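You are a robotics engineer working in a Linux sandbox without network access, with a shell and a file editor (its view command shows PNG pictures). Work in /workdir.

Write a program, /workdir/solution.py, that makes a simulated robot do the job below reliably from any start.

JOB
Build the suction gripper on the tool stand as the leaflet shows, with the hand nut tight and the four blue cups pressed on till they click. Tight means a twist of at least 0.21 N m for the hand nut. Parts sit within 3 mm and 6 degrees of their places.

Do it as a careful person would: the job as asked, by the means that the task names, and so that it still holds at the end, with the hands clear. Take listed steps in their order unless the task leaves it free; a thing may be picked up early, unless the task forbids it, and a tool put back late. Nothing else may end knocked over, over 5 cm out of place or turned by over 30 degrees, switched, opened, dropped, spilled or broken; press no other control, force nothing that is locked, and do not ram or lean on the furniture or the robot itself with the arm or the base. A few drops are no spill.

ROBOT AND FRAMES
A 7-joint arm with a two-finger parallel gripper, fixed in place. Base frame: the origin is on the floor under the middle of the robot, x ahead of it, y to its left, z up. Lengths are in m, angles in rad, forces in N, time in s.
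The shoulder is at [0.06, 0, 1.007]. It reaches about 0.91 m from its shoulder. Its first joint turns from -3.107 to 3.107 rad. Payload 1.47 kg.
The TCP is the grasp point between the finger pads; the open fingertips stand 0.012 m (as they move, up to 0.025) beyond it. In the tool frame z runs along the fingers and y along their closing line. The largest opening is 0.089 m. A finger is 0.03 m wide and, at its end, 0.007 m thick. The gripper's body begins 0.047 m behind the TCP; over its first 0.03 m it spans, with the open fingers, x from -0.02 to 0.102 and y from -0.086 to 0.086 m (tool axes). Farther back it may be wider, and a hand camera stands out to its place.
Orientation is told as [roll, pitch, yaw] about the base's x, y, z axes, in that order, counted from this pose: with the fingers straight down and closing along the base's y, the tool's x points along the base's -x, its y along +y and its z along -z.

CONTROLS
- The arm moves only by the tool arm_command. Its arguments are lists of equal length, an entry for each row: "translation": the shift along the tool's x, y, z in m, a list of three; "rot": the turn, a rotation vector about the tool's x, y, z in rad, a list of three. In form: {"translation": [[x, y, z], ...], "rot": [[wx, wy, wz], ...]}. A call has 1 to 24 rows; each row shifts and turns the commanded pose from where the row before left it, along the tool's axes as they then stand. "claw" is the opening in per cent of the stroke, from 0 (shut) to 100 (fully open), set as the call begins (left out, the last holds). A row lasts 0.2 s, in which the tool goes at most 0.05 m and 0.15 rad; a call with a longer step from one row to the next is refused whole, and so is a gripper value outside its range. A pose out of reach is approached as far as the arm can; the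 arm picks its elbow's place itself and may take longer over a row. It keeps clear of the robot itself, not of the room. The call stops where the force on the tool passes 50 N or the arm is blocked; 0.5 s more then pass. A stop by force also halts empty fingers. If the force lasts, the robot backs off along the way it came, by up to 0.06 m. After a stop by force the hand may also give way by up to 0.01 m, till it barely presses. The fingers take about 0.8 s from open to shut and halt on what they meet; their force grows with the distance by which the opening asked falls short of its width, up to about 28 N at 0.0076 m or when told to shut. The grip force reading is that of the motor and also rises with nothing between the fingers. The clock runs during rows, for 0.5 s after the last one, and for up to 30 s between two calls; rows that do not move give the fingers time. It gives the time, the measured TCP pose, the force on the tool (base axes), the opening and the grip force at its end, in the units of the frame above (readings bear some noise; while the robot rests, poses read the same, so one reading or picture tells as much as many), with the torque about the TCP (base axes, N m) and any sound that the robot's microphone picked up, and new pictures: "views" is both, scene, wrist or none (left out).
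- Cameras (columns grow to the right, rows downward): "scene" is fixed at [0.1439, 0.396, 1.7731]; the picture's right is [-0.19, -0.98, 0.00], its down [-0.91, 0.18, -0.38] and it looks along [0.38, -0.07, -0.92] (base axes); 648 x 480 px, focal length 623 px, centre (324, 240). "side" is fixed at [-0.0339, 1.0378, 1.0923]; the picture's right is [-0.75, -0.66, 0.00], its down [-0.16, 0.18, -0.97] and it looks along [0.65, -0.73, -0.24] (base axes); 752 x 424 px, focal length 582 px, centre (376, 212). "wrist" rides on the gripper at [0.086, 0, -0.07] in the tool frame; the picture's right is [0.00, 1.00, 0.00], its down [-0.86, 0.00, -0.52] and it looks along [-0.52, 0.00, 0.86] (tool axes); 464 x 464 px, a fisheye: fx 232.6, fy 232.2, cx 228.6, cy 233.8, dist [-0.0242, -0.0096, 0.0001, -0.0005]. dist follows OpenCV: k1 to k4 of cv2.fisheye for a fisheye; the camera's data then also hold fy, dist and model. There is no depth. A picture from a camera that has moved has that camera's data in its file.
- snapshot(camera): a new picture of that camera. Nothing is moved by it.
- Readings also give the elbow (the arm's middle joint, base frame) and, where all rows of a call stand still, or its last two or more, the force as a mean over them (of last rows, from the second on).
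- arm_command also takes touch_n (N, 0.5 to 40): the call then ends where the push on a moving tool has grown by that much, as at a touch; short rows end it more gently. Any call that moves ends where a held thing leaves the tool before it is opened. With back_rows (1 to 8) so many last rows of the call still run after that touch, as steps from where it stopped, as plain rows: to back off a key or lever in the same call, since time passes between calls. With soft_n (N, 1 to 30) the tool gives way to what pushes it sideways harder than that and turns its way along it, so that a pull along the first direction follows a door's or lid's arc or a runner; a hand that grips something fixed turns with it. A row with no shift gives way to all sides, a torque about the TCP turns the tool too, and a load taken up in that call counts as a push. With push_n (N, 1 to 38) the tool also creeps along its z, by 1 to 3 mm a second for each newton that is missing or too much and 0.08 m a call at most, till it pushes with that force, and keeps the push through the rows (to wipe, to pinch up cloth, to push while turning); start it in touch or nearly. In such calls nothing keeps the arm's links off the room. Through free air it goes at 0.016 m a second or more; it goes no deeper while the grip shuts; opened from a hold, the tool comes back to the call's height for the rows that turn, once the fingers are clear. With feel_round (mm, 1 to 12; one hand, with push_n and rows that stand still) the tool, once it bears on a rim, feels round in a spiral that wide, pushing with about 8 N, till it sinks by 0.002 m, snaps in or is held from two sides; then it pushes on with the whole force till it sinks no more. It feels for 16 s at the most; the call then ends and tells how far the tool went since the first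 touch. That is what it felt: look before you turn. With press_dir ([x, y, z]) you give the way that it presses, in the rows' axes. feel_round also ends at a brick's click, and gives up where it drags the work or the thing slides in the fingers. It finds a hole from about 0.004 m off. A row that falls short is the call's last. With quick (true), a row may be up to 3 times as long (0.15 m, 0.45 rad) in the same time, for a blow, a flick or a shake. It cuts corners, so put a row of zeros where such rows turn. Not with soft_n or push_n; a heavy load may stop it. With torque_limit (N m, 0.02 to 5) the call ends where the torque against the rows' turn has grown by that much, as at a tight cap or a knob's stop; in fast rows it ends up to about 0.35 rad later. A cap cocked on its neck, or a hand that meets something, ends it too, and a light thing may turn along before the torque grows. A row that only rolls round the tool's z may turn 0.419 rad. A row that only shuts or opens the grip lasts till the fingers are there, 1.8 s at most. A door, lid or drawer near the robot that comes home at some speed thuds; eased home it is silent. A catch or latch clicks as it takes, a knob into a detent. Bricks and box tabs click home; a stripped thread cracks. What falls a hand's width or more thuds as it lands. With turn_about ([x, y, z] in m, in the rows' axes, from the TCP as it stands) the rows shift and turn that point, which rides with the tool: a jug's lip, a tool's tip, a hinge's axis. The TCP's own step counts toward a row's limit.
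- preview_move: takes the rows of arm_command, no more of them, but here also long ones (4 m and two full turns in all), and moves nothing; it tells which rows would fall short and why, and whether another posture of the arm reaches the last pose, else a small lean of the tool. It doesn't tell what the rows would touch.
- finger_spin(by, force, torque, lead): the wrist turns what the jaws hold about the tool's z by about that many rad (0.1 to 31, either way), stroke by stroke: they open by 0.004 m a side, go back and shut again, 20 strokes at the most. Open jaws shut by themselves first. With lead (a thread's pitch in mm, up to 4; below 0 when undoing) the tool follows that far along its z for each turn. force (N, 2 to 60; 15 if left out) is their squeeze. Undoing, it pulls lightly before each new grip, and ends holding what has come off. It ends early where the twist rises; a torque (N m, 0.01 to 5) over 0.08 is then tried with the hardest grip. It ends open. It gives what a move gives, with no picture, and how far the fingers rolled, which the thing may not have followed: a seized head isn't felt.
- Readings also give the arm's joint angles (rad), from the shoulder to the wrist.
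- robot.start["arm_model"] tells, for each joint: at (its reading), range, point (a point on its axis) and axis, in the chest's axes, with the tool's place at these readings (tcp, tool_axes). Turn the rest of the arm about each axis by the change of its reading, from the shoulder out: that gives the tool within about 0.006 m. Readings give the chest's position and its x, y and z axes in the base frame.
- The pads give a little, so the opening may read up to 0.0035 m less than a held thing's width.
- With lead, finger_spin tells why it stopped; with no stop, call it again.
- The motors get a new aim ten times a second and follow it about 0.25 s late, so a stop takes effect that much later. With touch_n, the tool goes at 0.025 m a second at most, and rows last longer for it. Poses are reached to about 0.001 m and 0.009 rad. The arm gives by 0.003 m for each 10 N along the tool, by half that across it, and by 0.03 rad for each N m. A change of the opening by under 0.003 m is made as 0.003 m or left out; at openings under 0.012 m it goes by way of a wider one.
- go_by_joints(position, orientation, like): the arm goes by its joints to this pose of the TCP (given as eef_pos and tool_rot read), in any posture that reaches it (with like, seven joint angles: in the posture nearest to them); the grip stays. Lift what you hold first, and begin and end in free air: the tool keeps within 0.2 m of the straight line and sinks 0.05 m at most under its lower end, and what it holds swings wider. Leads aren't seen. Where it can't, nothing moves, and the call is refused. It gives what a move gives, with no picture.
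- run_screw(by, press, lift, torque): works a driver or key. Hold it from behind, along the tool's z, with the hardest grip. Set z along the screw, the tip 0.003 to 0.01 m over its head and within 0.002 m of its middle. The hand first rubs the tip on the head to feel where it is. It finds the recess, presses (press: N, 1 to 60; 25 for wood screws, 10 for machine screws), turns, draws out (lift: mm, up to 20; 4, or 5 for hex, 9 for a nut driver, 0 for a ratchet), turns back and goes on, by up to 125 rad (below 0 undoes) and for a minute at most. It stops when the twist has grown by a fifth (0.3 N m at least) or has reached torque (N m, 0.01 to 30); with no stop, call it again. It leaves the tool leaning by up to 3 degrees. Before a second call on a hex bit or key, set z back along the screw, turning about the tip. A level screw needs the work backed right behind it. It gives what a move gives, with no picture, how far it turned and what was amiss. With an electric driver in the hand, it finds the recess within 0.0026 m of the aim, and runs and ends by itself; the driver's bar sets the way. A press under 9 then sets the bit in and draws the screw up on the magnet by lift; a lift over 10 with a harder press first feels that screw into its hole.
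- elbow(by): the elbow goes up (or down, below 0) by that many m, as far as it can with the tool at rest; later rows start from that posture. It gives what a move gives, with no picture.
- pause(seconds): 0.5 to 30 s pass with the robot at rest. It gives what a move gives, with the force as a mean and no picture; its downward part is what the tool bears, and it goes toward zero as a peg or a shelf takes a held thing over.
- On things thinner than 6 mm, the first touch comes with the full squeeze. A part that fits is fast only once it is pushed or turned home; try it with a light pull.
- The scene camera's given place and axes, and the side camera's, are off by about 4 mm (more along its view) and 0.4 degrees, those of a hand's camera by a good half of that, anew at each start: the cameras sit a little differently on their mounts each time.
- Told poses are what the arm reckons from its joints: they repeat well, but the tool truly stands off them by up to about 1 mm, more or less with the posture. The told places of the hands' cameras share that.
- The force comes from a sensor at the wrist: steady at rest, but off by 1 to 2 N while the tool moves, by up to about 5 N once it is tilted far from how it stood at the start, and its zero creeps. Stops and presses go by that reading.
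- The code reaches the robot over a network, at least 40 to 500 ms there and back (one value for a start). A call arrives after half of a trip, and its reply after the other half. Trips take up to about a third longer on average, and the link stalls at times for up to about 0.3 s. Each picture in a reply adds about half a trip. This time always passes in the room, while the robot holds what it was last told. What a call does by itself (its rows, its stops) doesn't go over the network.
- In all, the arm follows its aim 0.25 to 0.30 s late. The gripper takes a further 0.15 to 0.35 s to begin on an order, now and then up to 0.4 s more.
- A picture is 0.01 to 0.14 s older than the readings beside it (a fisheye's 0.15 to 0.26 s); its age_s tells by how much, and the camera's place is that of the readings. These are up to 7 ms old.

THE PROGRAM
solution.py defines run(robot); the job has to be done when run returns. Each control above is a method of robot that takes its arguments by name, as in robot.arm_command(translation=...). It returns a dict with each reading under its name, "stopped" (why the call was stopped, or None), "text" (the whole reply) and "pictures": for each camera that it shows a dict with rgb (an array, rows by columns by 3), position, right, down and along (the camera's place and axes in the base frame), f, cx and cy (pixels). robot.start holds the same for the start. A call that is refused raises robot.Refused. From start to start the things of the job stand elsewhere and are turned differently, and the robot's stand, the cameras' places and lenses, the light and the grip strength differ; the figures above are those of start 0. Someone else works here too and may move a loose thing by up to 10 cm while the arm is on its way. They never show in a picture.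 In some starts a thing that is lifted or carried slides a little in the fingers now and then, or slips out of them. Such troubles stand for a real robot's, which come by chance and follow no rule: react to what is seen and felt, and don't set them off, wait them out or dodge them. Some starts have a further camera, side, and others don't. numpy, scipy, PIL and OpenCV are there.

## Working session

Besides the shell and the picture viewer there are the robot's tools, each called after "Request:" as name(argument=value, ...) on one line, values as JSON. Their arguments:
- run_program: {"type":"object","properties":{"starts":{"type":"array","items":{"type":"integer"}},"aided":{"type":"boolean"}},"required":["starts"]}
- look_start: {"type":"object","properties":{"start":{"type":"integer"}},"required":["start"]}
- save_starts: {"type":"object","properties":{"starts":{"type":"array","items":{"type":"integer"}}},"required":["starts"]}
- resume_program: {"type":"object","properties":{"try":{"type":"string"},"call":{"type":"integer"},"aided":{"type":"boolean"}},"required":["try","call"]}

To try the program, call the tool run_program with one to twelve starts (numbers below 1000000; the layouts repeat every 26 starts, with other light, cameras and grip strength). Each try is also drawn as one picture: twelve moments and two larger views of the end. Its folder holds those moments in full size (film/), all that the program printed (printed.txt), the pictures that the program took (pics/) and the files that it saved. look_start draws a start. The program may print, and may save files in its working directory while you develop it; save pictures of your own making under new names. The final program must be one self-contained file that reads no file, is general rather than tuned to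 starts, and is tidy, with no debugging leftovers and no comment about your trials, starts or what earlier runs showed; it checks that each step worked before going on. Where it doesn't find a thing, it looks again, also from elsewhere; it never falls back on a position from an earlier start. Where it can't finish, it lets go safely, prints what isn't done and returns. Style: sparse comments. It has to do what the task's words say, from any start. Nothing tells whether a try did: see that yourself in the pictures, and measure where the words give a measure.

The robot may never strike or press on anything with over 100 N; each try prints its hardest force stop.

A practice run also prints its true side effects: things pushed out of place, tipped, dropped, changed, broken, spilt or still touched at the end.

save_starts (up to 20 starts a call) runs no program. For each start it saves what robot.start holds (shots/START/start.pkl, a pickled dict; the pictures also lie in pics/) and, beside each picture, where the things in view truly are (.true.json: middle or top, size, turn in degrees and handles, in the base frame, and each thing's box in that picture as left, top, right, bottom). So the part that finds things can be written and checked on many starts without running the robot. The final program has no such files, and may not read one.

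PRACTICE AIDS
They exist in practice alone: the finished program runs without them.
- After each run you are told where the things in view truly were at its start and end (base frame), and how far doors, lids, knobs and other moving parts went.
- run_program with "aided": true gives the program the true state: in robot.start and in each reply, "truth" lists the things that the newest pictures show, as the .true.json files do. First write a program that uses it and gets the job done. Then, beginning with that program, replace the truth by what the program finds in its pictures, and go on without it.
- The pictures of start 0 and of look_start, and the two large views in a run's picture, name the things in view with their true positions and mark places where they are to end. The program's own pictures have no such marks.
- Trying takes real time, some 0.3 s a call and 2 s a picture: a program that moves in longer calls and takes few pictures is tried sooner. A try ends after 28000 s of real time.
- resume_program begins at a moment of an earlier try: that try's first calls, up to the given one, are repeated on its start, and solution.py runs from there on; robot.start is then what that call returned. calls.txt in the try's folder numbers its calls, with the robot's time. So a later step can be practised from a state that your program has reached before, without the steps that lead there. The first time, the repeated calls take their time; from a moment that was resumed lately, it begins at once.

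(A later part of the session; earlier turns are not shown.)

View /workdir/tmp/a.png

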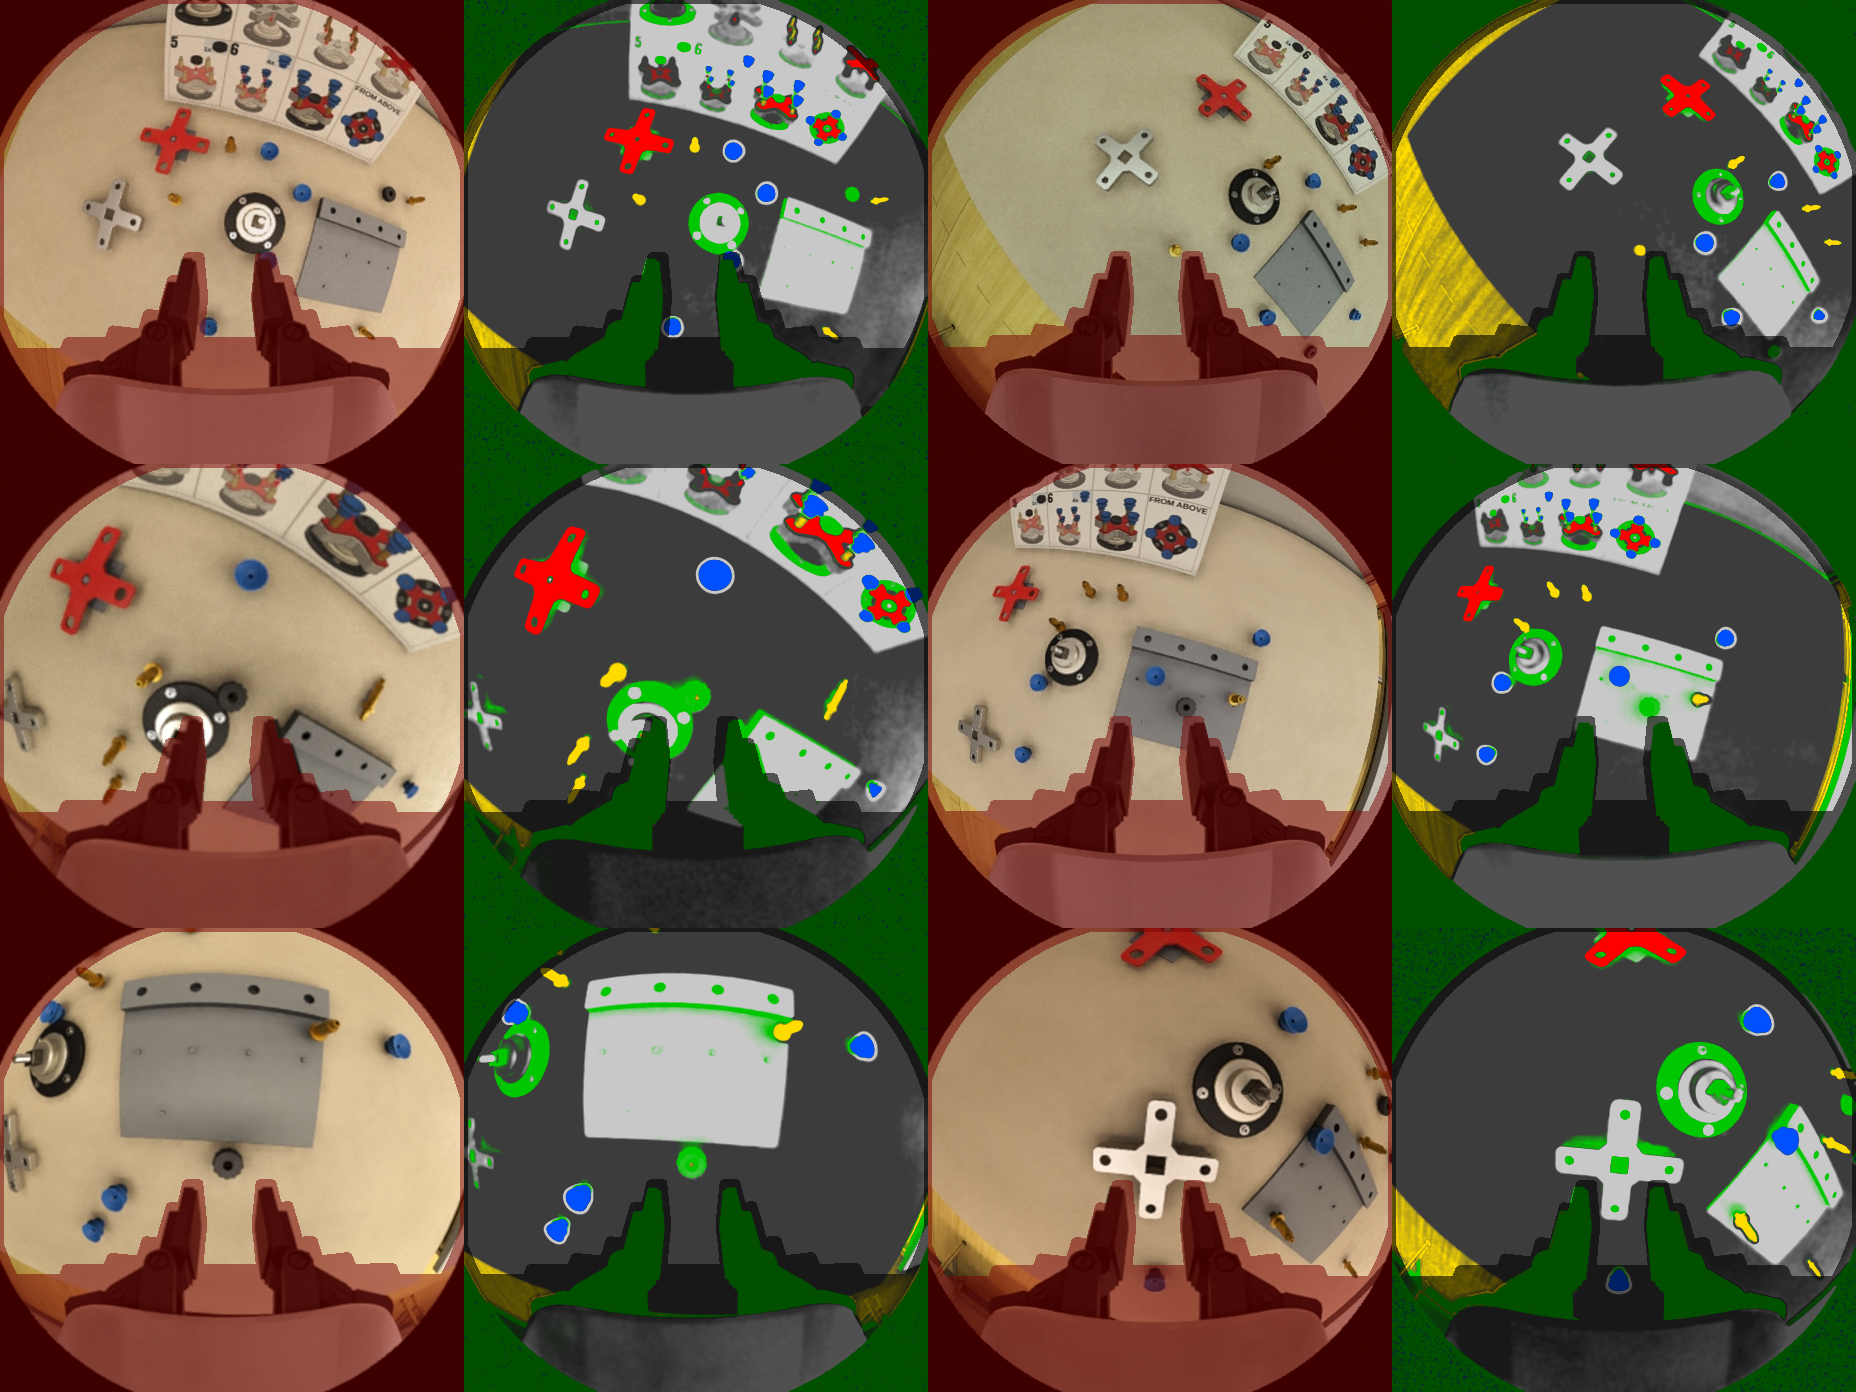

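```bash
cd /workdir; ls; ls src tmp runs; cat src/a_geom.py src/b_shapes.py
```

```text
pics
runs
shots
solution.py
src
start0
tmp
runs:
003_start0
004_start0
005_start0
006_start0
007_start0
008_start0
009_start0
010_start0
011_start0
012_start104
012_start105
012_start106
012_start107
012_start108
012_start109
012_start110
012_start111
012_start112
012_start113
012_start114
012_start115
013_start116
013_start117
013_start118
013_start119
013_start120
013_start121
013_start122
013_start123
013_start124
013_start125
013_start126
013_start127

src:
a_geom.py
b_shapes.py
base0.py
c_vision.py
d_arm.py
dbg.py
e1.py
e2.py
e3.py
e4.py
e4lib.py
e5.py
e6.py
e7.py
e8.py
e9.py

tmp:
a.png
b.png
ba.pkl
ba.py
dev.py
l.png
m1.png
m1.py
m2.png
m2.py
m3.py
m4.py
mont.py
t1.py
tr.py
vis0.py
"""Builds the suction gripper: manifold, four stems, retainer, hand nut, four cups."""
import functools

import cv2
import numpy as np
from scipy.spatial.transform import Rotation

MM = 1e-3
UP = np.array([0.0, 0.0, 1.0])
QUARTER = np.pi / 2


def turn(vector):
    return Rotation.from_rotvec(vector).as_matrix()


def turn_vector(R):
    return Rotation.from_matrix(R).as_rotvec()


def yawed(angle):
    return turn(UP * angle)


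def wrap(angle, period=2 * np.pi):
    return (angle + period / 2) % period - period / 2


def length(v):
    return np.linalg.norm(v, axis=-1)


def unit(v):
    return v / (length(v)[..., None] + 1e-12)


def flat(angle):
    return np.array([np.cos(angle), np.sin(angle), 0.0])


def turn_between(a, b):
    axis = np.cross(a, b)
    return turn(unit(axis) * np.arctan2(length(axis), a @ b))


class Pose:
    def __init__(self, p=(0, 0, 0), R=None):
        self.p = np.array(p, float)
        self.R = np.eye(3) if R is None else np.array(R, float)

    def __mul__(self, other):
        return Pose(self(other.p), self.R @ other.R)

    def __call__(self, points):
        return np.asarray(points) @ self.R.T + self.p

    def inv(self):
        return Pose(-self.p @ self.R, self.R.T)

    def local(self, points):
        return (points - self.p) @ self.R

    def shifted(self, by):
        return Pose(self.p + by, self.R)

    def turned(self, R, about):
        return Pose(about + R @ (self.p - about), R @ self.R)

    @property
    def axis(self):
        return self.R[:, 2]

    @property
    def yaw(self):
        return np.arctan2(self.R[1, 0], self.R[0, 0])

    @property
    def lean(self):
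        return np.arccos(np.clip(self.R[2, 2], -1, 1))

# ---------------------------------------------------------------- shapes (tables in mm, origin at the bottom centre)
# A shape has edges (rows of a point and its tangent), convex pieces for its silhouette and a cloud for clearance.

def ring(r, z, centre=(0, 0), step=1.6, start=0.0, span=2 * np.pi):
    n = max(3, int(min(r * span / step, 80)))
    a = start + (np.arange(n) + 0.5) * span / n
    points = np.column_stack([centre[0] + r * np.cos(a), centre[1] + r * np.sin(a), np.full(n, z)])
    return np.hstack([points * MM, np.column_stack([-np.sin(a), np.cos(a), np.zeros(n)])])


def line(a, b, step=2.5):
    a, b = np.array(a, float), np.array(b, float)
    n = max(2, int(length(b - a) / step))
    points = a + (b - a) * (np.arange(n)[:, None] + 0.5) / n
    return np.hstack([points * MM, np.tile(unit(b - a), (n, 1))])


def fourfold(edges):
    turns = [yawed(k * QUARTER).T for k in range(4)]
    return np.vstack([np.hstack([edges[:, :3] @ R, edges[:, 3:] @ R]) for R in turns])


def lattice(*axes):
    return np.stack(np.meshgrid(*axes, indexing="ij"), -1).reshape(-1, len(axes))


class Round:
    """A turned part. outer and bore list (radius, height)."""

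    def __init__(self, name, colour, outer, rings, bore=((-1, 0), (-1, 100)), extra=(), walls=None):
        self.name, self.colour = name, colour
        self.outer, self.bore = np.array(outer, float), np.array(bore, float)
        self.radius, self.height = self.outer.max(0) * MM
        self.middle = UP * self.height / 2
        self.fixed = np.vstack([ring(r, z) for r, z in rings] + list(extra))
        bands = [(a, b) for a, b in zip(outer, outer[1:]) if b[1] - a[1] > 1]
        self.walls = walls or [(a, b) for a, b in bands if b[1] - a[1] > 3]
        self.pieces = np.array([np.vstack([ring(r, z, step=r * 0.39)[:, :3] for r, z in band]) for band in bands])
        heights = np.union1d(np.arange(0, self.height / MM, 4), self.outer[:, 1])
        self.cloud = np.vstack([ring(np.interp(z, *self.outer.T[::-1]), z, step=4)[:, :3] for z in heights])

    def inside(self, points, margin=0.3):
        r, z = np.hypot(points[..., 0], points[..., 1]) / MM, points[..., 2] / MM
        return ((r < np.interp(z, *self.outer.T[::-1]) - margin) & (r > np.interp(z, *self.bore.T[::-1]) + margin)
                & (z > margin) & (z < self.height / MM - margin))

    def edges(self, eye):
        rows = [self.fixed]
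        away, bearing = np.hypot(eye[0], eye[1]) / MM + 1e-9, np.arctan2(eye[1], eye[0])
        for (r0, z0), (r1, z1) in self.walls:
            grazing = (r0 + (r1 - r0) * (eye[2] / MM - z0) / (z1 - z0)) / away
            if abs(grazing) < 0.95:
                for side in (-1, 1):
                    out = flat(bearing + side * np.arccos(grazing))
                    rows.append(line(out * r0 + UP * z0, out * r1 + UP * z1, 1.6))
        return np.vstack(rows)


class Cross:
    """A four-armed plate with a hole near the end of each arm."""

    def __init__(self, name, colour, height, hole, centre_edges):
        self.name, self.colour, self.hole = name, colour, hole
        self.radius, self.height = 64 * MM, height * MM
        self.middle = UP * self.height / 2
        rims = [np.vstack([line((22, 13, z), (57, 13, z)), line((22, -13, z), (57, -13, z)),
                           line((63, -7, z), (63, 7, z)), line((20.5, 14, z), (14, 20.5, z)),
                           ring(6, z, (57, 7), 2.5, 0, QUARTER), ring(6, z, (57, -7), 2.5, -QUARTER, QUARTER)])
                for z in (height, 0)]
        self.fixed = np.vstack([fourfold(np.vstack([*rims, ring(hole, height, (50, 0), 2)])), centre_edges])
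        bar = lattice([-62, 0, 62], [-13, 13], [0, height]) * MM
        self.pieces = np.array([bar, bar[:, [1, 0, 2]]])
        bar = lattice(np.arange(-63, 64, 4.5), np.arange(-13, 14, 6.5), [0, height]) * MM
        self.cloud = np.vstack([bar, bar[:, [1, 0, 2]]])

    def inside(self, points, margin=0.3):
        xy, z = np.abs(points[..., :2]) / MM, points[..., 2] / MM
        along, across = xy.max(-1), xy.min(-1)
        arm = np.hypot(np.maximum(along - 57, 0), np.maximum(across - 7, 0)) < 6 - margin
        solid = (arm | (along + across < 34.5 - margin)) & (np.hypot(along - 50, across) > self.hole + margin)
        return solid & (np.hypot(along, across) > 6 + margin) & (z > margin) & (z < self.height / MM - margin)

    def edges(self, eye):
        return self.fixed


class Boxes:
    """A union of boxes, each given as x, y and z ranges."""

    def __init__(self, name, colour, boxes, spacing=None):
        self.name, self.colour = name, colour
        spans = np.array(boxes, float).reshape(-1, 3, 2) * MM
        self.centres, self.halves = spans.mean(2), np.ptp(spans, axis=2) / 2
        self.middle = (spans[:, :, 0].min(0) + spans[:, :, 1].max(0)) / 2
        self.radius = length(spans[:, :, 1].max(0) - self.middle)
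        self.pieces = self.centres[:, None] + self.halves[:, None] * lattice(*[[-1, 0, 1]] * 3)
        if spacing:
            self.cloud = np.vstack([lattice(*[np.linspace(*s, int(np.ptp(s) / MM / spacing) + 2) for s in box[:2]],
                                            box[2, 1:]) for box in spans])

    def distance(self, points):
        nearest = np.inf
        for centre, half in zip(self.centres, self.halves):
            gap = np.abs(points - centre) - half
            nearest = np.minimum(nearest, length(np.maximum(gap, 0)) + np.minimum(gap.max(-1), 0))
        return nearest

    def inside(self, points, margin=0.3):
        return self.distance(points) < -margin * MM


class Leaflet:
    """A sheet that leans back on a prop. Its origin is the middle of its lower edge, x points away from the reader."""
    name, colour = "leaflet", "any"
    middle, radius = np.array([0.1, 0.0, 0.13]), 0.27

    def __init__(self):
        self.blue = self.on_sheet([(19, 116), (68, 121), (28, 90), (79, 94), (149, 107), (149, 33), (114, 69),
                                   (184, 69), (-16, 132), (-72, 99), (-38, 102), (-65, 80), (-31, 84)])
        self.red = self.on_sheet([(149, 87), (149, 52), (131, 69), (167, 69), (48, 68), (-152, 65), (147, 218)])
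        self.blank = self.on_sheet([(120, 100), (180, 100), (120, 35), (180, 35), (-100, 70), (-5, 60), (45, 125)])
        strips = [self.on_sheet(lattice([u, u + 42], np.linspace(0, 297, 8))) for u in range(-210, 210, 42)]
        self.pieces = np.array(strips)
        prop = lattice(np.arange(12, 200, 12), [-210, 210], np.arange(0, 265, 12))
        self.cloud = np.vstack([self.on_sheet(lattice(np.arange(-210, 211, 12), np.arange(0, 301, 12))),
                                prop[prop[:, 2] < 1.97 * prop[:, 0]] * MM])

    @staticmethod
    def on_sheet(spots):
        return np.array(spots) @ np.array([[0, -1, 0], [np.sin(0.47), 0, np.cos(0.47)]]) * MM


def tip_reach(width):
    """How far the fingertips stand beyond the TCP at this opening."""
    return np.sqrt(0.055 ** 2 - (width / 2 - 0.0089) ** 2) - 0.030


@functools.lru_cache(maxsize=None)
def hand_shape(width):
    w, tip = width / 2 / MM, tip_reach(width) / MM
    boxes = [(-45, 45, -58, 58, -290, -80), (20, 104, -22, 22, -115, -50), (-21, 21, -56, 56, -80, -46),
             (-18, 18, -w - 47, w + 47, -90, tip - 61)]
    for side in (-1, 1):
        for half, thick, lo, hi in ((15.5, 7, 19, 0), (16, 12, 42, 18), (18, 17, 56, 41), (18, 29, 66, 51)):
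            boxes.append((-half, half, *sorted((side * w, side * (w + thick))), tip - lo, tip - hi))
    return Boxes("hand", "dark", boxes)


STEM = Round("stem", "brass",
             [(4.7, 0), (4.7, 14), (9.5, 14.01), (9.5, 18), (5.9, 18.01), (5.9, 50.6), (3.95, 50.61), (3.95, 57.6),
              (3, 58.8)],
             [(4.5, 0), (9.5, 14), (9.5, 18), (5.8, 50.6), (3.8, 58), (1.7, 58.8)])
CUP = Round("cup", "blue", [(8.8, 0), (8.8, 10.5), (13.9, 14.5), (10.5, 19.5), (14.9, 27.3)],
            [(8.8, 0), (13.9, 14.5), (14.9, 27.3), (2.2, 19.5)], bore=[(2.2, 0), (2.2, 19.5), (14.9, 27.4)])
NUT = Round("nut", "dark", [(15.3, 0), (15.3, 17.5), (14.4, 18.8)], [(15.3, 0.5), (14.6, 18.7), (5.25, 18.8)],
            bore=[(5.25, 0), (5.25, 19)])
MANIFOLD = Cross("manifold", "grey", 19.9, 5.7, fourfold(line((9.75, -9, 19.9), (9.75, 9, 19.9), 2)))
RETAINER = Cross("retainer", "red", 4.8, 6.9, ring(5.9, 4.8, step=2))
STAND = Round("stand", "dark",
              [(50, 0), (50, 6), (31.4, 6.01), (31.4, 14.5), (20, 14.51), (20, 26), (22.5, 28), (22.5, 31),
               (19.6, 34), (9.5, 34.01), (9.5, 52), (4.8, 52.01), (4.8, 76), (4.2, 77)],
              [(50, 0), (50, 6), (31.35, 14.5), (4.2, 76.5)], walls=[((4.8, 55), (4.8, 74))],
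              extra=[fourfold(ring(5.6, 8.8, (29.1, 29.1), 2.5))])
TRAY = Boxes("tray", "grey", [(-87, 87, -104, 104, 0, 5), (51, 87, -104, 104, 0, 19)], spacing=6)
POST = Boxes("post", "grey", [(-30, 30, -30, 30, 0, 4), (-19, 19, -19, 19, 0, 16), (-4, 4, -4, 4, 0, 22)], spacing=5)
LEAFLET = Leaflet()

TABLE = 0.74
SEAT, STUD_TOP, POST_TOP = 34.6 * MM, 77 * MM, 16 * MM
SPIGOT, COLLAR, SOCKET, HOLE_CIRCLE = 14.4 * MM, 4.2 * MM, 8 * MM, 50 * MM
```

```bash
cd /workdir; cat src/c_vision.py
```

```text
# ---------------------------------------------------------------- pictures

def ramp(values, low, high):
    return np.clip((values - low) / (high - low), 0, 1)


def paint(canvas, outlines, value):
    for outline in outlines:
        hull = cv2.convexHull(np.rint(np.clip(outline, -2000, 2000) * 16).astype(np.int32))
        cv2.fillConvexPoly(canvas, hull, value, cv2.LINE_8, 4)


def grown(mask, by):
    return cv2.dilate(mask, cv2.getStructuringElement(cv2.MORPH_ELLIPSE, (2 * by + 1, 2 * by + 1)))


class View:
    """A picture of the hand's camera. trim holds the corrections of the camera's place, turn and centre."""

    def __init__(self, picture, hand, width, trim, tone=None):
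        self.rgb = picture["rgb"].astype(np.float32)
        self.focal = np.array([picture["f"], picture["fy"]])
        self.told_centre = np.array([picture["cx"], picture["cy"]])
        self.dist = picture["dist"]
        u, _, v = np.linalg.svd(np.column_stack([picture["right"], picture["down"], picture["along"]]))
        self.told = Pose(picture["position"], u @ v)
        self.hand, self.width = hand, width
        self.retrim(trim)
        self.grid = lattice(*map(np.arange, self.rgb.shape[:2]))[:, ::-1].reshape(*self.rgb.shape[:2], 2)
        fingers = np.zeros(self.rgb.shape[:2], np.uint8)
        paint(fingers, self.pixels(hand(hand_shape(width).pieces[2:])), 1)
        body = self.grid[..., 1] > self.pixels(hand([0.021, 0.056, -0.046]))[1] - 12
        self.clear = self.in_frame(self.grid) & (grown(fingers, 3) == 0) & ~body
        self.sort_colours(tone)

    def retrim(self, trim):
        self.camera = self.told * Pose(trim[:3], turn(trim[3:6]))
        self.centre = self.told_centre + trim[6:]

    def sort_colours(self, tone):
        """Rates each pixel for each colour against the table's tone, which is sought from the one given."""
        red, green, blue = np.moveaxis(np.log(cv2.GaussianBlur(self.rgb, (0, 0), 0.6) + 6), -1, 0)
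        hues = np.dstack([red - green, blue - green])
        smooth = cv2.GaussianBlur(hues, (0, 0), 1.3)
        samples = smooth[self.clear][::7]
        self.tone = np.median(samples, axis=0) if tone is None else tone
        for span in (0.1, 0.06, 0.05):
            near = samples[length(samples - self.tone) < span]
            self.tone = np.median(near, axis=0) if len(near) > 300 else self.tone
        bare = (length(smooth - self.tone) < 0.06) & self.clear
        level = np.median(green[bare]) if bare.any() else np.median(green)
        bare &= np.abs(green - level) < 0.5
        blurred = [cv2.blur(cv2.blur(np.float32(a), (61, 61)), (61, 61)) for a in (bare * (green - level), bare)]
        light = green - level - blurred[0] / (blurred[1] + 0.02)
        warm, cold = np.moveaxis(hues - self.tone, -1, 0)
        neutral = ramp(cold - warm, 0.7, 0.45) * ramp(warm, 0.45, 0.25) * ramp(cold, -0.4, -0.2)
        self.colours = {"blue": ramp(cold - warm, 0.45, 0.85), "red": ramp(warm + 0.5 * np.minimum(cold, 0), 0.3, 0.7),
                        "brass": ramp(-cold, 0.2, 0.55) * ramp(warm, 0.9, 0.65),
                        "dark": ramp(-light, 0.35, 0.9) * neutral,
                        "grey": ramp((smooth - self.tone) @ [-0.5, 1], 0.03, 0.11) * ramp(light, -1.3, -0.9) * neutral,
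                        "bare": bare}
        self.colours = {name: np.float32(rating) for name, rating in self.colours.items()}

    def bend(self, angle):
        return 1 + np.polyval([*self.dist[::-1], 0], angle ** 2)

    def pixels(self, points):
        q = self.camera.local(points)
        r = np.hypot(q[..., 0], q[..., 1]) + 1e-12
        angle = np.minimum(np.arctan2(r, q[..., 2]), 1.5)
        return q[..., :2] * (angle * self.bend(angle) / r)[..., None] * self.focal + self.centre

    def onto(self, pixels, height):
        """Where the rays of these pixels come down to that height."""
        offsets = (pixels - self.centre) / self.focal
        angle = bent = length(offsets) + 1e-9
        for _ in range(5):
            angle = bent / self.bend(angle)
        rays = np.concatenate([offsets * (np.sin(angle) / bent)[..., None], np.cos(angle)[..., None]], -1)
        rays = rays @ self.camera.R.T
        return self.camera.p + rays * ((height - self.camera.p[2]) / np.minimum(rays[..., 2], -0.05))[..., None]

    def in_frame(self, pixels):
        size = np.array(self.rgb.shape[1::-1])
        return ((pixels > 3) & (pixels < size - 4)).all(-1) & (length(pixels - self.centre) < 1.03 * self.focal[0])

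    def sample(self, pixels, image, how=cv2.INTER_LINEAR):
        spots = pixels.reshape(-1, 2).astype(np.float32)
        padded = np.resize(spots, (len(spots) // 512 + 1, 512, 2))
        values = cv2.remap(np.float32(image), padded, None, how)
        return values.reshape((-1,) + image.shape[2:])[:len(spots)].reshape(pixels.shape[:-1] + image.shape[2:])

    def usable(self, known, colour):
        """The pixels that neither the hand nor a known thing of a like colour covers."""
        covered = np.zeros(self.clear.shape, np.uint8)
        for shape, pose in known:
            if shape.colour in ("any", colour) or (colour == "grey" and shape.colour == "dark"):
                paint(covered, self.pixels(pose(shape.pieces)), 1)
        return self.clear & (grown(covered, 2) == 0)

    def blobs(self, colour, usable):
        """The middle and the area of each patch of a colour."""
        patches = np.uint8((self.colours[colour] > 0.55) & usable)
        _, _, stats, middles = cv2.connectedComponentsWithStats(patches)
        return middles[1:], stats[1:, cv2.CC_STAT_AREA]

    def overlap(self, shape, pose, shifts, usable):
        """At each shift of the pose: how well the colour fills just the silhouette, and how much of that shows."""
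        middle = pose(shape.middle)
        spots, at = self.pixels(middle + shifts), self.pixels(middle)
        if not self.in_frame(at):
            return np.zeros(len(shifts)), np.zeros(len(shifts))
        fineness = self.focal[0] / length(middle - self.camera.p) * MM
        zoom = np.clip(35 * MM / shape.radius, 0.25, 1.2) / fineness
        outlines = (self.pixels(pose(shape.pieces)) - at) * zoom
        half = np.ceil(np.abs(outlines).max((0, 1))).astype(int) + 5
        stencil = np.zeros(2 * half[::-1] + 1, np.uint8)
        paint(stencil, outlines + half, 1)
        if shape is STAND:
            paint(stencil, outlines[1:] + half, 0)
        rim = grown(stencil, 4) - stencil
        reach = np.ceil(np.abs(spots - at).max(0) * zoom).astype(int) + 1
        warp = np.column_stack([np.eye(2) * zoom, half + reach - at * zoom])
        shown, filled = [cv2.warpAffine(np.float32(image), warp, tuple(map(int, 2 * (half + reach) + 1)))
                         for image in (usable, usable * self.colours[shape.colour])]
        places = (spots - at) * zoom + reach
        sums = [self.sample(places, cv2.matchTemplate(image, np.float32(mask), cv2.TM_CCORR)) / mask.sum()
                for mask in (stencil, rim) for image in (filled, shown)]
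        return sums[0] / (sums[1] + 0.02) - sums[2] / (sums[3] + 0.02), sums[1] * min(fineness, 1.0) ** 2

    def hidden(self, points, solids):
        """Which of the points lie behind one of the (shape, pose) pairs."""
        rays = unit(self.camera.p - points)
        ranges = length(self.camera.p - points)
        hit = np.zeros(len(points), bool)
        for shape, pose in solids:
            size = np.hypot(shape.radius, shape.middle[2])
            offsets = pose(shape.middle) - points
            nearest = (offsets * rays).sum(1)
            close = ~hit & (length(offsets - rays * nearest[:, None]) < size) & (nearest > -size)
            if not close.any():
                continue
            first = np.maximum(nearest[close] - size, 0.8 * MM)
            last = np.minimum(nearest + size, ranges - 0.035)[close]
            steps = first[:, None] + (last - first)[:, None] * np.linspace(0, 1, 70) ** 1.5
            samples = points[close, None] + rays[close, None] * steps[..., None]
            margin = -0.8 if shape.name == "hand" else 0.3
            hit[close] = shape.inside(pose.local(samples), margin).any(1) & (last > first)
        return hit

    def outline(self, shape, pose, others=()):
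        """The shape's edges that this picture shows."""
        edges = shape.edges(pose.local(self.camera.p))
        edges = edges[self.in_frame(self.pixels(pose(edges[:, :3])))]
        return edges[~self.hidden(pose(edges[:, :3]), [(shape, pose), (hand_shape(self.width), self.hand), *others])]

    def measure(self, edges, pose, reach):
        """For each model edge: its point, the image normal, pixels per metre across it, the miss and a weight."""
        points = pose(edges[:, :3])
        pixels = self.pixels(points)
        slopes = np.stack([self.pixels(points + d * 1e-4) - pixels for d in np.eye(3)], -1) / 1e-4
        along = unit(np.einsum("nij,nj->ni", slopes, edges[:, 3:] @ pose.R.T))
        normal = along[:, ::-1] * [1, -1]
        steps = np.arange(-reach - 1.5, reach + 1.51, 0.25)
        lines = pixels[:, None] + steps[:, None] * normal[:, None]
        profile = sum(self.sample(lines + k * along[:, None], self.rgb, cv2.INTER_CUBIC) for k in (-0.8, 0, 0.8)) / 3
        contrast = length(profile[:, 6:] - profile[:, :-6]) * np.sqrt(140 / (profile[:, 3:-3].mean(2) + 40))
        before, peak, after, steps = contrast[:, :-2], contrast[:, 1:-1], contrast[:, 2:], steps[4:-4]
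        merit = np.where((peak >= before) & (peak > after), peak, 0) ** 0.7 * np.exp(-0.5 * (steps / reach) ** 2)
        at = np.arange(len(edges)), merit.argmax(1)
        curve = np.minimum(before[at] - 2 * peak[at] + after[at], -1e-6)
        miss = np.clip(steps[at[1]] + 0.125 * (before[at] - after[at]) / curve, -reach - 1, reach + 1)
        weight = ramp(peak[at], 12, 52) * (merit[at] > 0)
        return points, normal, np.einsum("ni,nij->nj", normal, slopes), miss, weight


# ---------------------------------------------------------------- finding things

def resting_poses(shape):
    """The ways in which the shape can rest on a floor at height 0, with its middle over the origin."""
    if shape is STAND:
        turns = [np.eye(3)]
    elif shape is TRAY:
        turns = [yawed(a) for a in np.radians(np.arange(-20, 21, 4))]
    elif isinstance(shape, Cross):
        turns = [yawed(a) for a in np.radians(np.arange(-45, 45, 7.5))]
    else:
        count, leans = {STEM: (30, [96]), CUP: (12, [83]), NUT: (6, [90])}[shape]
        turns = [np.eye(3)] + [turn([np.pi, 0, 0])] * (shape is CUP)
        turns += [yawed(2 * np.pi * k / count) @ turn([0, np.radians(lean), 0]) for lean in leans for k in range(count)]
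    return [Pose(-R @ shape.middle * [1, 1, 0] - UP * (shape.pieces @ R[2]).min(), R) for R in turns]


def match(views, usable, shape, poses, seed, floor, heights):
    """The best score and pose of the shape near the seed; floor gives the usual height at a place."""
    span = 0.3 * shape.radius + 0.02
    offsets = np.linspace(-span, span, 33)
    shifts = lattice(offsets, offsets, heights)
    seed = np.array([*seed[:2], floor(seed)])
    best = (-1.0, None)
    for pose in poses:
        results = np.array([v.overlap(shape, pose.shifted(seed), shifts, u) for v, u in zip(views, usable)])
        scores, weights = results[:, 0], results[:, 1]
        total = (scores * weights).sum(0) / (weights.sum(0) + 0.03) - 0.06 * (shifts[:, 2] != 0)
        total -= 0.04 * (pose.lean > 0.1)
        if total.max() > best[0]:
            best = (total.max(), pose.shifted(seed + shifts[total.argmax()]))
    return best


def spot(views, shape, known, floor, wanted, count=1, heights=(0.0,), least=0.4):
    """Up to count loose things of this shape, best first, at places where wanted(place) holds."""
    found, tried = [], []
    poses = resting_poses(shape)
    cover = cv2.contourArea(cv2.convexHull(np.float32(shape.pieces[..., :2].reshape(-1, 2))))
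    for _ in range(2):
        usable = [view.usable(known + [(shape, pose) for _, pose in found], shape.colour) for view in views]
        results = []
        for view, mask in zip(views, usable):
            middles, areas = view.blobs(shape.colour, mask)
            seeds = view.onto(middles, TABLE + min(shape.middle[2], 0.016))
            sizes = areas * (length(seeds - view.camera.p) / view.focal[0]) ** 2 / cover
            for seed, size in zip(seeds, sizes):
                if 0.1 < size < 12 and wanted(seed) and all(length(seed - other) > 0.01 for other in tried):
                    tried.append(seed)
                    results.append(match(views, usable, shape, poses, seed, floor, heights))
        for score, pose in sorted(results, key=lambda result: -result[0]):
            if score > least and all(length(pose(shape.middle) - other(shape.middle)) > 0.02 for _, other in found):
                found.append((score, pose))
        if len(found) >= count:
            break
    found.sort(key=lambda result: -result[0])
    return found[:count]


def find_leaflet(views):
    """The leaflet's pose, from its blue and red drawings; None if they don't show."""
    layers = [cv2.GaussianBlur(np.dstack([v.colours["blue"], v.colours["red"], np.float32(v.clear)]), (0, 0), 1.5)
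              for v in views]

    def rate(places):
        cos, sin = np.cos(places[:, 2:]), np.sin(places[:, 2:])
        total = 0
        for marks, mix in ((LEAFLET.blue, [1, 0]), (LEAFLET.red, [0, 0.6]), (LEAFLET.blank, [-1, -1])):
            x, y, z = marks.T
            points = np.stack([places[:, :1] + cos * x - sin * y, places[:, 1:2] + sin * x + cos * y,
                               TABLE + z + 0 * cos], -1)
            sums = sum(v.sample(v.pixels(points), layer).sum(1) for v, layer in zip(views, layers))
            total = total + sums[:, :2] @ mix / (sums[:, 2] + 3)
        return total

    places = []
    for view in views:
        middles, areas = view.blobs("blue", view.clear)
        for mark in LEAFLET.blue[4:8]:
            for yaw in np.radians(np.arange(-45, 46, 3)):
                origins = view.onto(middles[areas > 12], TABLE + mark[2]) - yawed(yaw) @ mark
                places.append(origins * [1, 1, 0] + UP * yaw)
    places = np.vstack(places)
    if not len(places):
        return None
    for scale in (1.0, 0.4):
        places = places[rate(places).argmax()] + lattice(*[np.linspace(-1, 1, 7)] * 3) * [0.009, 0.009, 0.05] * scale
    scores = rate(places)
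    x, y, yaw = places[scores.argmax()]
    return Pose([x, y, TABLE], yawed(yaw)) if scores.max() > 0.6 else None


# ---------------------------------------------------------------- measuring

def robust_step(rows, miss, weight, scale, stiffness, pull):
    """One weighted least-squares step with outliers played down; stiffness and pull are the prior's."""
    step = np.zeros(rows.shape[1])
    for widen in (2.5, 1.6, 1.2, 1, 1):
        w = weight / (1 + ((miss - rows @ step) / (scale * widen)) ** 2) ** 2 / 0.7 ** 2
        step = np.linalg.solve(rows.T @ (rows * w[:, None]) + stiffness, rows.T @ (w * miss) + stiffness @ pull)
    return step


def fit(views, shape, prior, spread, axes=np.eye(3), start=None, reach=5, others=()):
    """Moves the shape onto its edges in the pictures. spread is the prior's doubt in mm and degrees along axes.

    Returns the pose and the share of its edges that were met.
    """
    pose = start or prior
    spread = np.array(spread, float) * np.repeat([MM, np.pi / 180], 3)
    basis = np.kron(np.eye(2), axes)
    stiffness = basis @ np.diag(spread ** -2) @ basis.T
    for stage, span in enumerate(np.maximum(np.array([1, 0.8, 0.6, 0.4, 0.25, 0, 0]) * reach, 1.3)):
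        if stage in (0, 4):
            outlines = [(view, view.outline(shape, pose, others)) for view in views]
        measures = [view.measure(edges, pose, span) for view, edges in outlines if len(edges) >= 12]
        if not measures:
            return pose, 0.0
        points, _, slopes, miss, weight = map(np.concatenate, zip(*measures))
        middle = pose(shape.middle)
        rows = np.hstack([slopes, np.cross(points - middle, slopes)])
        pull = np.r_[prior(shape.middle) - middle, turn_vector(prior.R @ pose.R.T)]
        step = robust_step(rows, miss, weight, 0.45 * span, stiffness, pull)
        pose = pose.turned(turn(step[3:]), middle).shifted(step[:3])
    return pose, float(np.mean((np.abs(miss - rows @ step) < 0.8) & (weight > 0.1)))


def calibrate(views, stand):
    """Finds the camera's trim and the stand's pose together, from views of the stand and the fingers' symmetry."""
    doubt = np.r_[[20 * MM] * 2, 0.6 * MM, 0.2, [2.5 * MM] * 3, [0.005] * 3, 1.5, 1.5,
                  np.tile([0.35 * MM] * 3 + [0.0007] * 3, len(views))]
    state = np.zeros(len(doubt))

    def equations(view, own, edges, pose, span):
        points, normal, slopes, miss, weight = view.measure(edges, pose, span)
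        rows = np.zeros((len(miss), len(state)))
        if pose is not view.hand:
            rows[:, :3], rows[:, 3] = slopes, np.cross(points - pose.p, slopes)[:, 2]
        rows[:, 4:10] = rows[:, own] = -np.hstack(
            [slopes @ view.camera.R, np.cross(points - view.camera.p, slopes) @ view.camera.R])
        rows[:, 10:12] = normal
        return np.column_stack([rows, miss, weight])

    for span in (6, 5, 4, 3, 2, 1.5, 1.3, 1.3):
        pose = Pose(stand.p + state[:3], yawed(state[3]) @ stand.R)
        blocks = []
        for i, view in enumerate(views):
            own = slice(12 + 6 * i, 18 + 6 * i)
            view.retrim(state[4:12] + np.r_[state[own], 0, 0])
            blocks.append(equations(view, own, view.outline(STAND, pose), pose, span))
            w, tip = view.width / 2 / MM, tip_reach(view.width) / MM
            left, right = [equations(view, own, np.vstack([line((x, side * y, tip - 16), (x, side * y, tip - 2), 1)
                                                           for x, y in ((-15, w), (15, w + 6.3))]),
                                     view.hand, max(span, 3)) for side in (-1, 1)]
            blocks.append(np.column_stack([(left + right)[:, :-1] / 2, 3 * left[:, -1] * right[:, -1]]))
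        table = np.vstack(blocks)
        state += robust_step(table[:, :-2], table[:, -2], table[:, -1], 0.45 * span, np.diag(doubt ** -2), -state)
    return state[4:12], Pose(stand.p + state[:3], yawed(state[3]) @ stand.R)
```

```bash
cd /workdir; cat src/d_arm.py src/dbg.py tmp/dev.py; cat tmp/mont.py
```

```text
# ---------------------------------------------------------------- the arm

SHOULDER = np.array([0.06, 0.0, 1.007])
FINGERS_DOWN = np.diag([-1.0, 1.0, -1.0])
STROKE = 0.0887
LENS, LENS_PITCH = np.array([0.0855, 0.0, -0.0705]), 0.542


def bearing(p):
    return np.arctan2(p[1] - SHOULDER[1], p[0] - SHOULDER[0])


def attitude(heading, tilt):
    """Tool axes with the camera on the side of heading and the fingers leaning that way by tilt."""
    x = flat(heading) * np.cos(tilt) + UP * np.sin(tilt)
    z = flat(heading) * np.sin(tilt) - UP * np.cos(tilt)
    return np.column_stack([x, np.cross(z, x), z])


def slack(hand):
    """How far the arm is from being stretched at this pose."""
    to_wrist = hand.p - 0.247 * hand.axis - SHOULDER
    along = to_wrist @ hand.axis
    return 0.6487 - np.hypot(along, length(to_wrist - along * hand.axis) - 0.076)


class Arm:
    def __init__(self, robot):
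        self.robot = robot
        self.trim = np.zeros(8)
        self.read(robot.start)
        self.aim = self.hand

    def read(self, reply):
        self.reply = reply
        self.hand = Pose(reply["eef_pos"], Rotation.from_euler("xyz", reply["tool_rot"]).as_matrix() @ FINGERS_DOWN)
        self.force = np.array(reply["contact_force"])
        self.width = reply["width"]
        return reply

    def rows(self, goals, step, swing):
        shifts, turns, at = [], [], self.aim
        for goal in goals:
            spin = turn_vector(at.R.T @ goal.R)
            count = max(1, int(np.ceil(max(length(goal.p - at.p) / step, length(spin) / swing))))
            for i in range(count):
                shifts.append(((goal.p - at.p) / count @ at.R @ turn(spin * i / count)).tolist())
                turns.append((spin / count).tolist())
            at = goal
        return shifts, turns

    def move(self, *goals, step=0.04, swing=0.12, rest=0, opening=None, **options):
        """Goes through the poses. Returns False if the robot ended the move early."""
        shifts, turns = self.rows(goals, step, swing)
        shifts, turns = shifts + [[0, 0, 0]] * rest, turns + [[0, 0, 0]] * rest
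        if opening is not None:
            options["claw"] = float(np.clip(100 * opening / STROKE, 0, 100))
        for i in range(0, len(shifts), 24):
            self.read(self.robot.arm_command(translation=shifts[i:i + 24], rot=turns[i:i + 24], **options))
            if self.reply["stopped"]:
                self.aim = self.hand
                return False
        self.aim = goals[-1] if goals else self.aim
        if "push_n" in options or "soft_n" in options:
            self.aim = self.hand
        return True

    def grip(self, opening):
        self.move(rest=1, opening=opening)

    def by_joints(self, goal):
        angles = Rotation.from_matrix(goal.R @ FINGERS_DOWN).as_euler("xyz")
        like = [float(bearing(goal.p)), 0.2, 0.0, 1.8, 0.0, 0.8, 0.0]
        self.read(self.robot.go_by_joints(position=goal.p.tolist(), orientation=angles.tolist(), like=like))
        self.aim = self.hand if self.reply["stopped"] else goal

    def look(self):
        view = View(self.robot.snapshot(camera="wrist")["pictures"]["wrist"], self.trim)
        view.hand = self.hand
        view.blockers = [(hand_shape(self.width), self.hand)]
        return view

import pickle,builtins
_log=open('log.txt','w')
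def log(*a): builtins.print(*a,file=_log,flush=True)
np.set_printoptions(precision=2,suppress=True,linewidth=200)
class Tap:
    """records every picture with the last reading"""
    def __init__(s,r): s.r=r; s.n=0; s.last=r.start; s.calls=0
    def __getattr__(s,k):
        v=getattr(s.r,k)
        if k in('start','Refused'): return v
        def f(**kw):
            o=v(**kw)
            if k!='preview_move': s.calls+=1
            if 'eef_pos' in o: s.last=o
            for cam,pic in o.get('pictures',{}).items():
                pickle.dump(dict(pic=pic,cam=cam,truth=o.get('truth'),last={a:b for a,b in s.last.items() if a not in('pictures','truth')}),open(f'v{s.calls:03d}.pkl','wb'))
            return o
        return f
def show(a,tag=""):
    o=a.reply; extra={k:v for k,v in o.items() if k not in('stopped','text','pictures','truth','time','eef_pos','tool_rot','contact_force','torque','width','grip_force','joint angles','elbow','chest position','chest axes',"arm_model","joints allow a turn about the tool's z of") and not k.startswith("stopped")}
    log(f'[{a.robot.calls}]',tag,'p',a.hand.p*1e3,'err',(a.hand.p-a.aim.p)*1e3,turn_vector(a.hand.R@a.aim.R.T)*1e3,'F',o['contact_force'],'T',o['torque'],'w',o['width'],o['grip_force'],(o["stopped"] or "")[:150],extra or '')
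def ps(q): return f'{q.p*1e3} yaw {np.degrees(q.yaw):.2f} ax {np.degrees(q.axis[:2])}'
def eye(t,dist,head,tilt,ang=0.):
    R=attitude(head,tilt); return Pose(np.array(t)-R@(LENS+dist*np.array([-np.sin(LENS_PITCH+ang),0,np.cos(LENS_PITCH+ang)])),R)
import sys,pickle,glob,time
sys.path.insert(0,'/workdir/tmp')
exec(''.join(open(f).read() for f in sorted(glob.glob('/workdir/src/[a-y]_*.py'))))
from mont import mont
np.set_printoptions(precision=3,suppress=True,linewidth=200)
def L(f): return pickle.load(open(f,'rb'))
def overlay(view,items,size=600,pad=10):
    us=[view.pixels(p(view.outline(s,p,[o for o in items if o[1] is not p])[:,:3])) for s,p in items]; u=np.vstack(us); lo=u.min(0)-pad; sc=size/(u.max(0)+pad-lo).max()
    im=cv2.warpAffine(view.rgb,np.array([[sc,0,-lo[0]*sc],[0,sc,-lo[1]*sc]]),(size,size),flags=cv2.INTER_CUBIC).clip(0,255).astype(np.uint8)[:,:,::-1].copy()
    for u,c in zip(us,[(0,255,0),(255,255,0),(255,0,255)]*9):
        for q in (u-lo)*sc: cv2.circle(im,tuple(q.round().astype(int)),1,c,-1)
    return im
SH={'manifold':MANIFOLD,'retainer':RETAINER,'stem':STEM,'cup':CUP,'nut':NUT}
def tthings(ts):
    out=[]
    for t in ts:
        sh=SH.get(t['name'].split()[-1])
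        if sh: out.append((sh,Pose([*t['centre'][:2],t['foot_top_z'][0]],yawed(np.radians(t['yaw']))),t))
    return out
def V(f,trim=None,tone=None):
    d=L(f); r=d['last']; hand=Pose(r['eef_pos'],Rotation.from_euler('xyz',r['tool_rot']).as_matrix()@FINGERS_DOWN)
    v=View(d['pic'],hand,r['width'],np.zeros(8) if trim is None else trim,tone); v.truth=d['truth']; return v
def bgr(v): return v.rgb.clip(0,255).astype(np.uint8)[:,:,::-1].copy()
def classes(v):
    c=v.colours; im=np.zeros_like(v.rgb)+60
    for n,col in (('grey',(200,200,200)),('dark',(0,200,0)),('brass',(0,220,255)),('red',(0,0,255)),('blue',(255,80,0))): im+=c[n][...,None]*(np.array(col)-im)
    im[~v.clear]*=.4
    return im.astype(np.uint8)
def ps(q): return f'{(q.p*1e3).round(1)} yaw {np.degrees(q.yaw):.1f} lean {np.degrees(q.lean):.1f}'
import sys,pickle,cv2,numpy as np
def load(f):
    if f.endswith('.pkl'): return pickle.load(open(f,'rb'))['pic']['rgb'][:,:,::-1].copy()
    return cv2.imread(f)
def mont(ims,cols,out):
    h=max(i.shape[0] for i in ims); w=max(i.shape[1] for i in ims)
    ims=[cv2.copyMakeBorder(i,0,h-i.shape[0],0,w-i.shape[1],0) for i in ims]
    while len(ims)%cols: ims.append(np.zeros_like(ims[0]))
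    cv2.imwrite(out,np.vstack([np.hstack(ims[i:i+cols]) for i in range(0,len(ims),cols)]))
if __name__=='__main__':
    out,cols,sc=sys.argv[1],int(sys.argv[2]),float(sys.argv[3]); fs=sys.argv[4:]
    crop=None
    if fs[0].startswith('@'): crop=list(map(int,fs[0][1:].split(','))); fs=fs[1:]
    ims=[]
    for f in fs:
        i=load(f)
        if crop: i=i[crop[1]:crop[3],crop[0]:crop[2]]
        i=cv2.resize(i,None,fx=sc,fy=sc,interpolation=cv2.INTER_CUBIC if sc>1 else cv2.INTER_AREA)
        cv2.putText(i,f.split('/')[-1][:-4],(3,14),0,0.5,(0,0,255),1); ims.append(i)
    mont(ims,cols,out)
```

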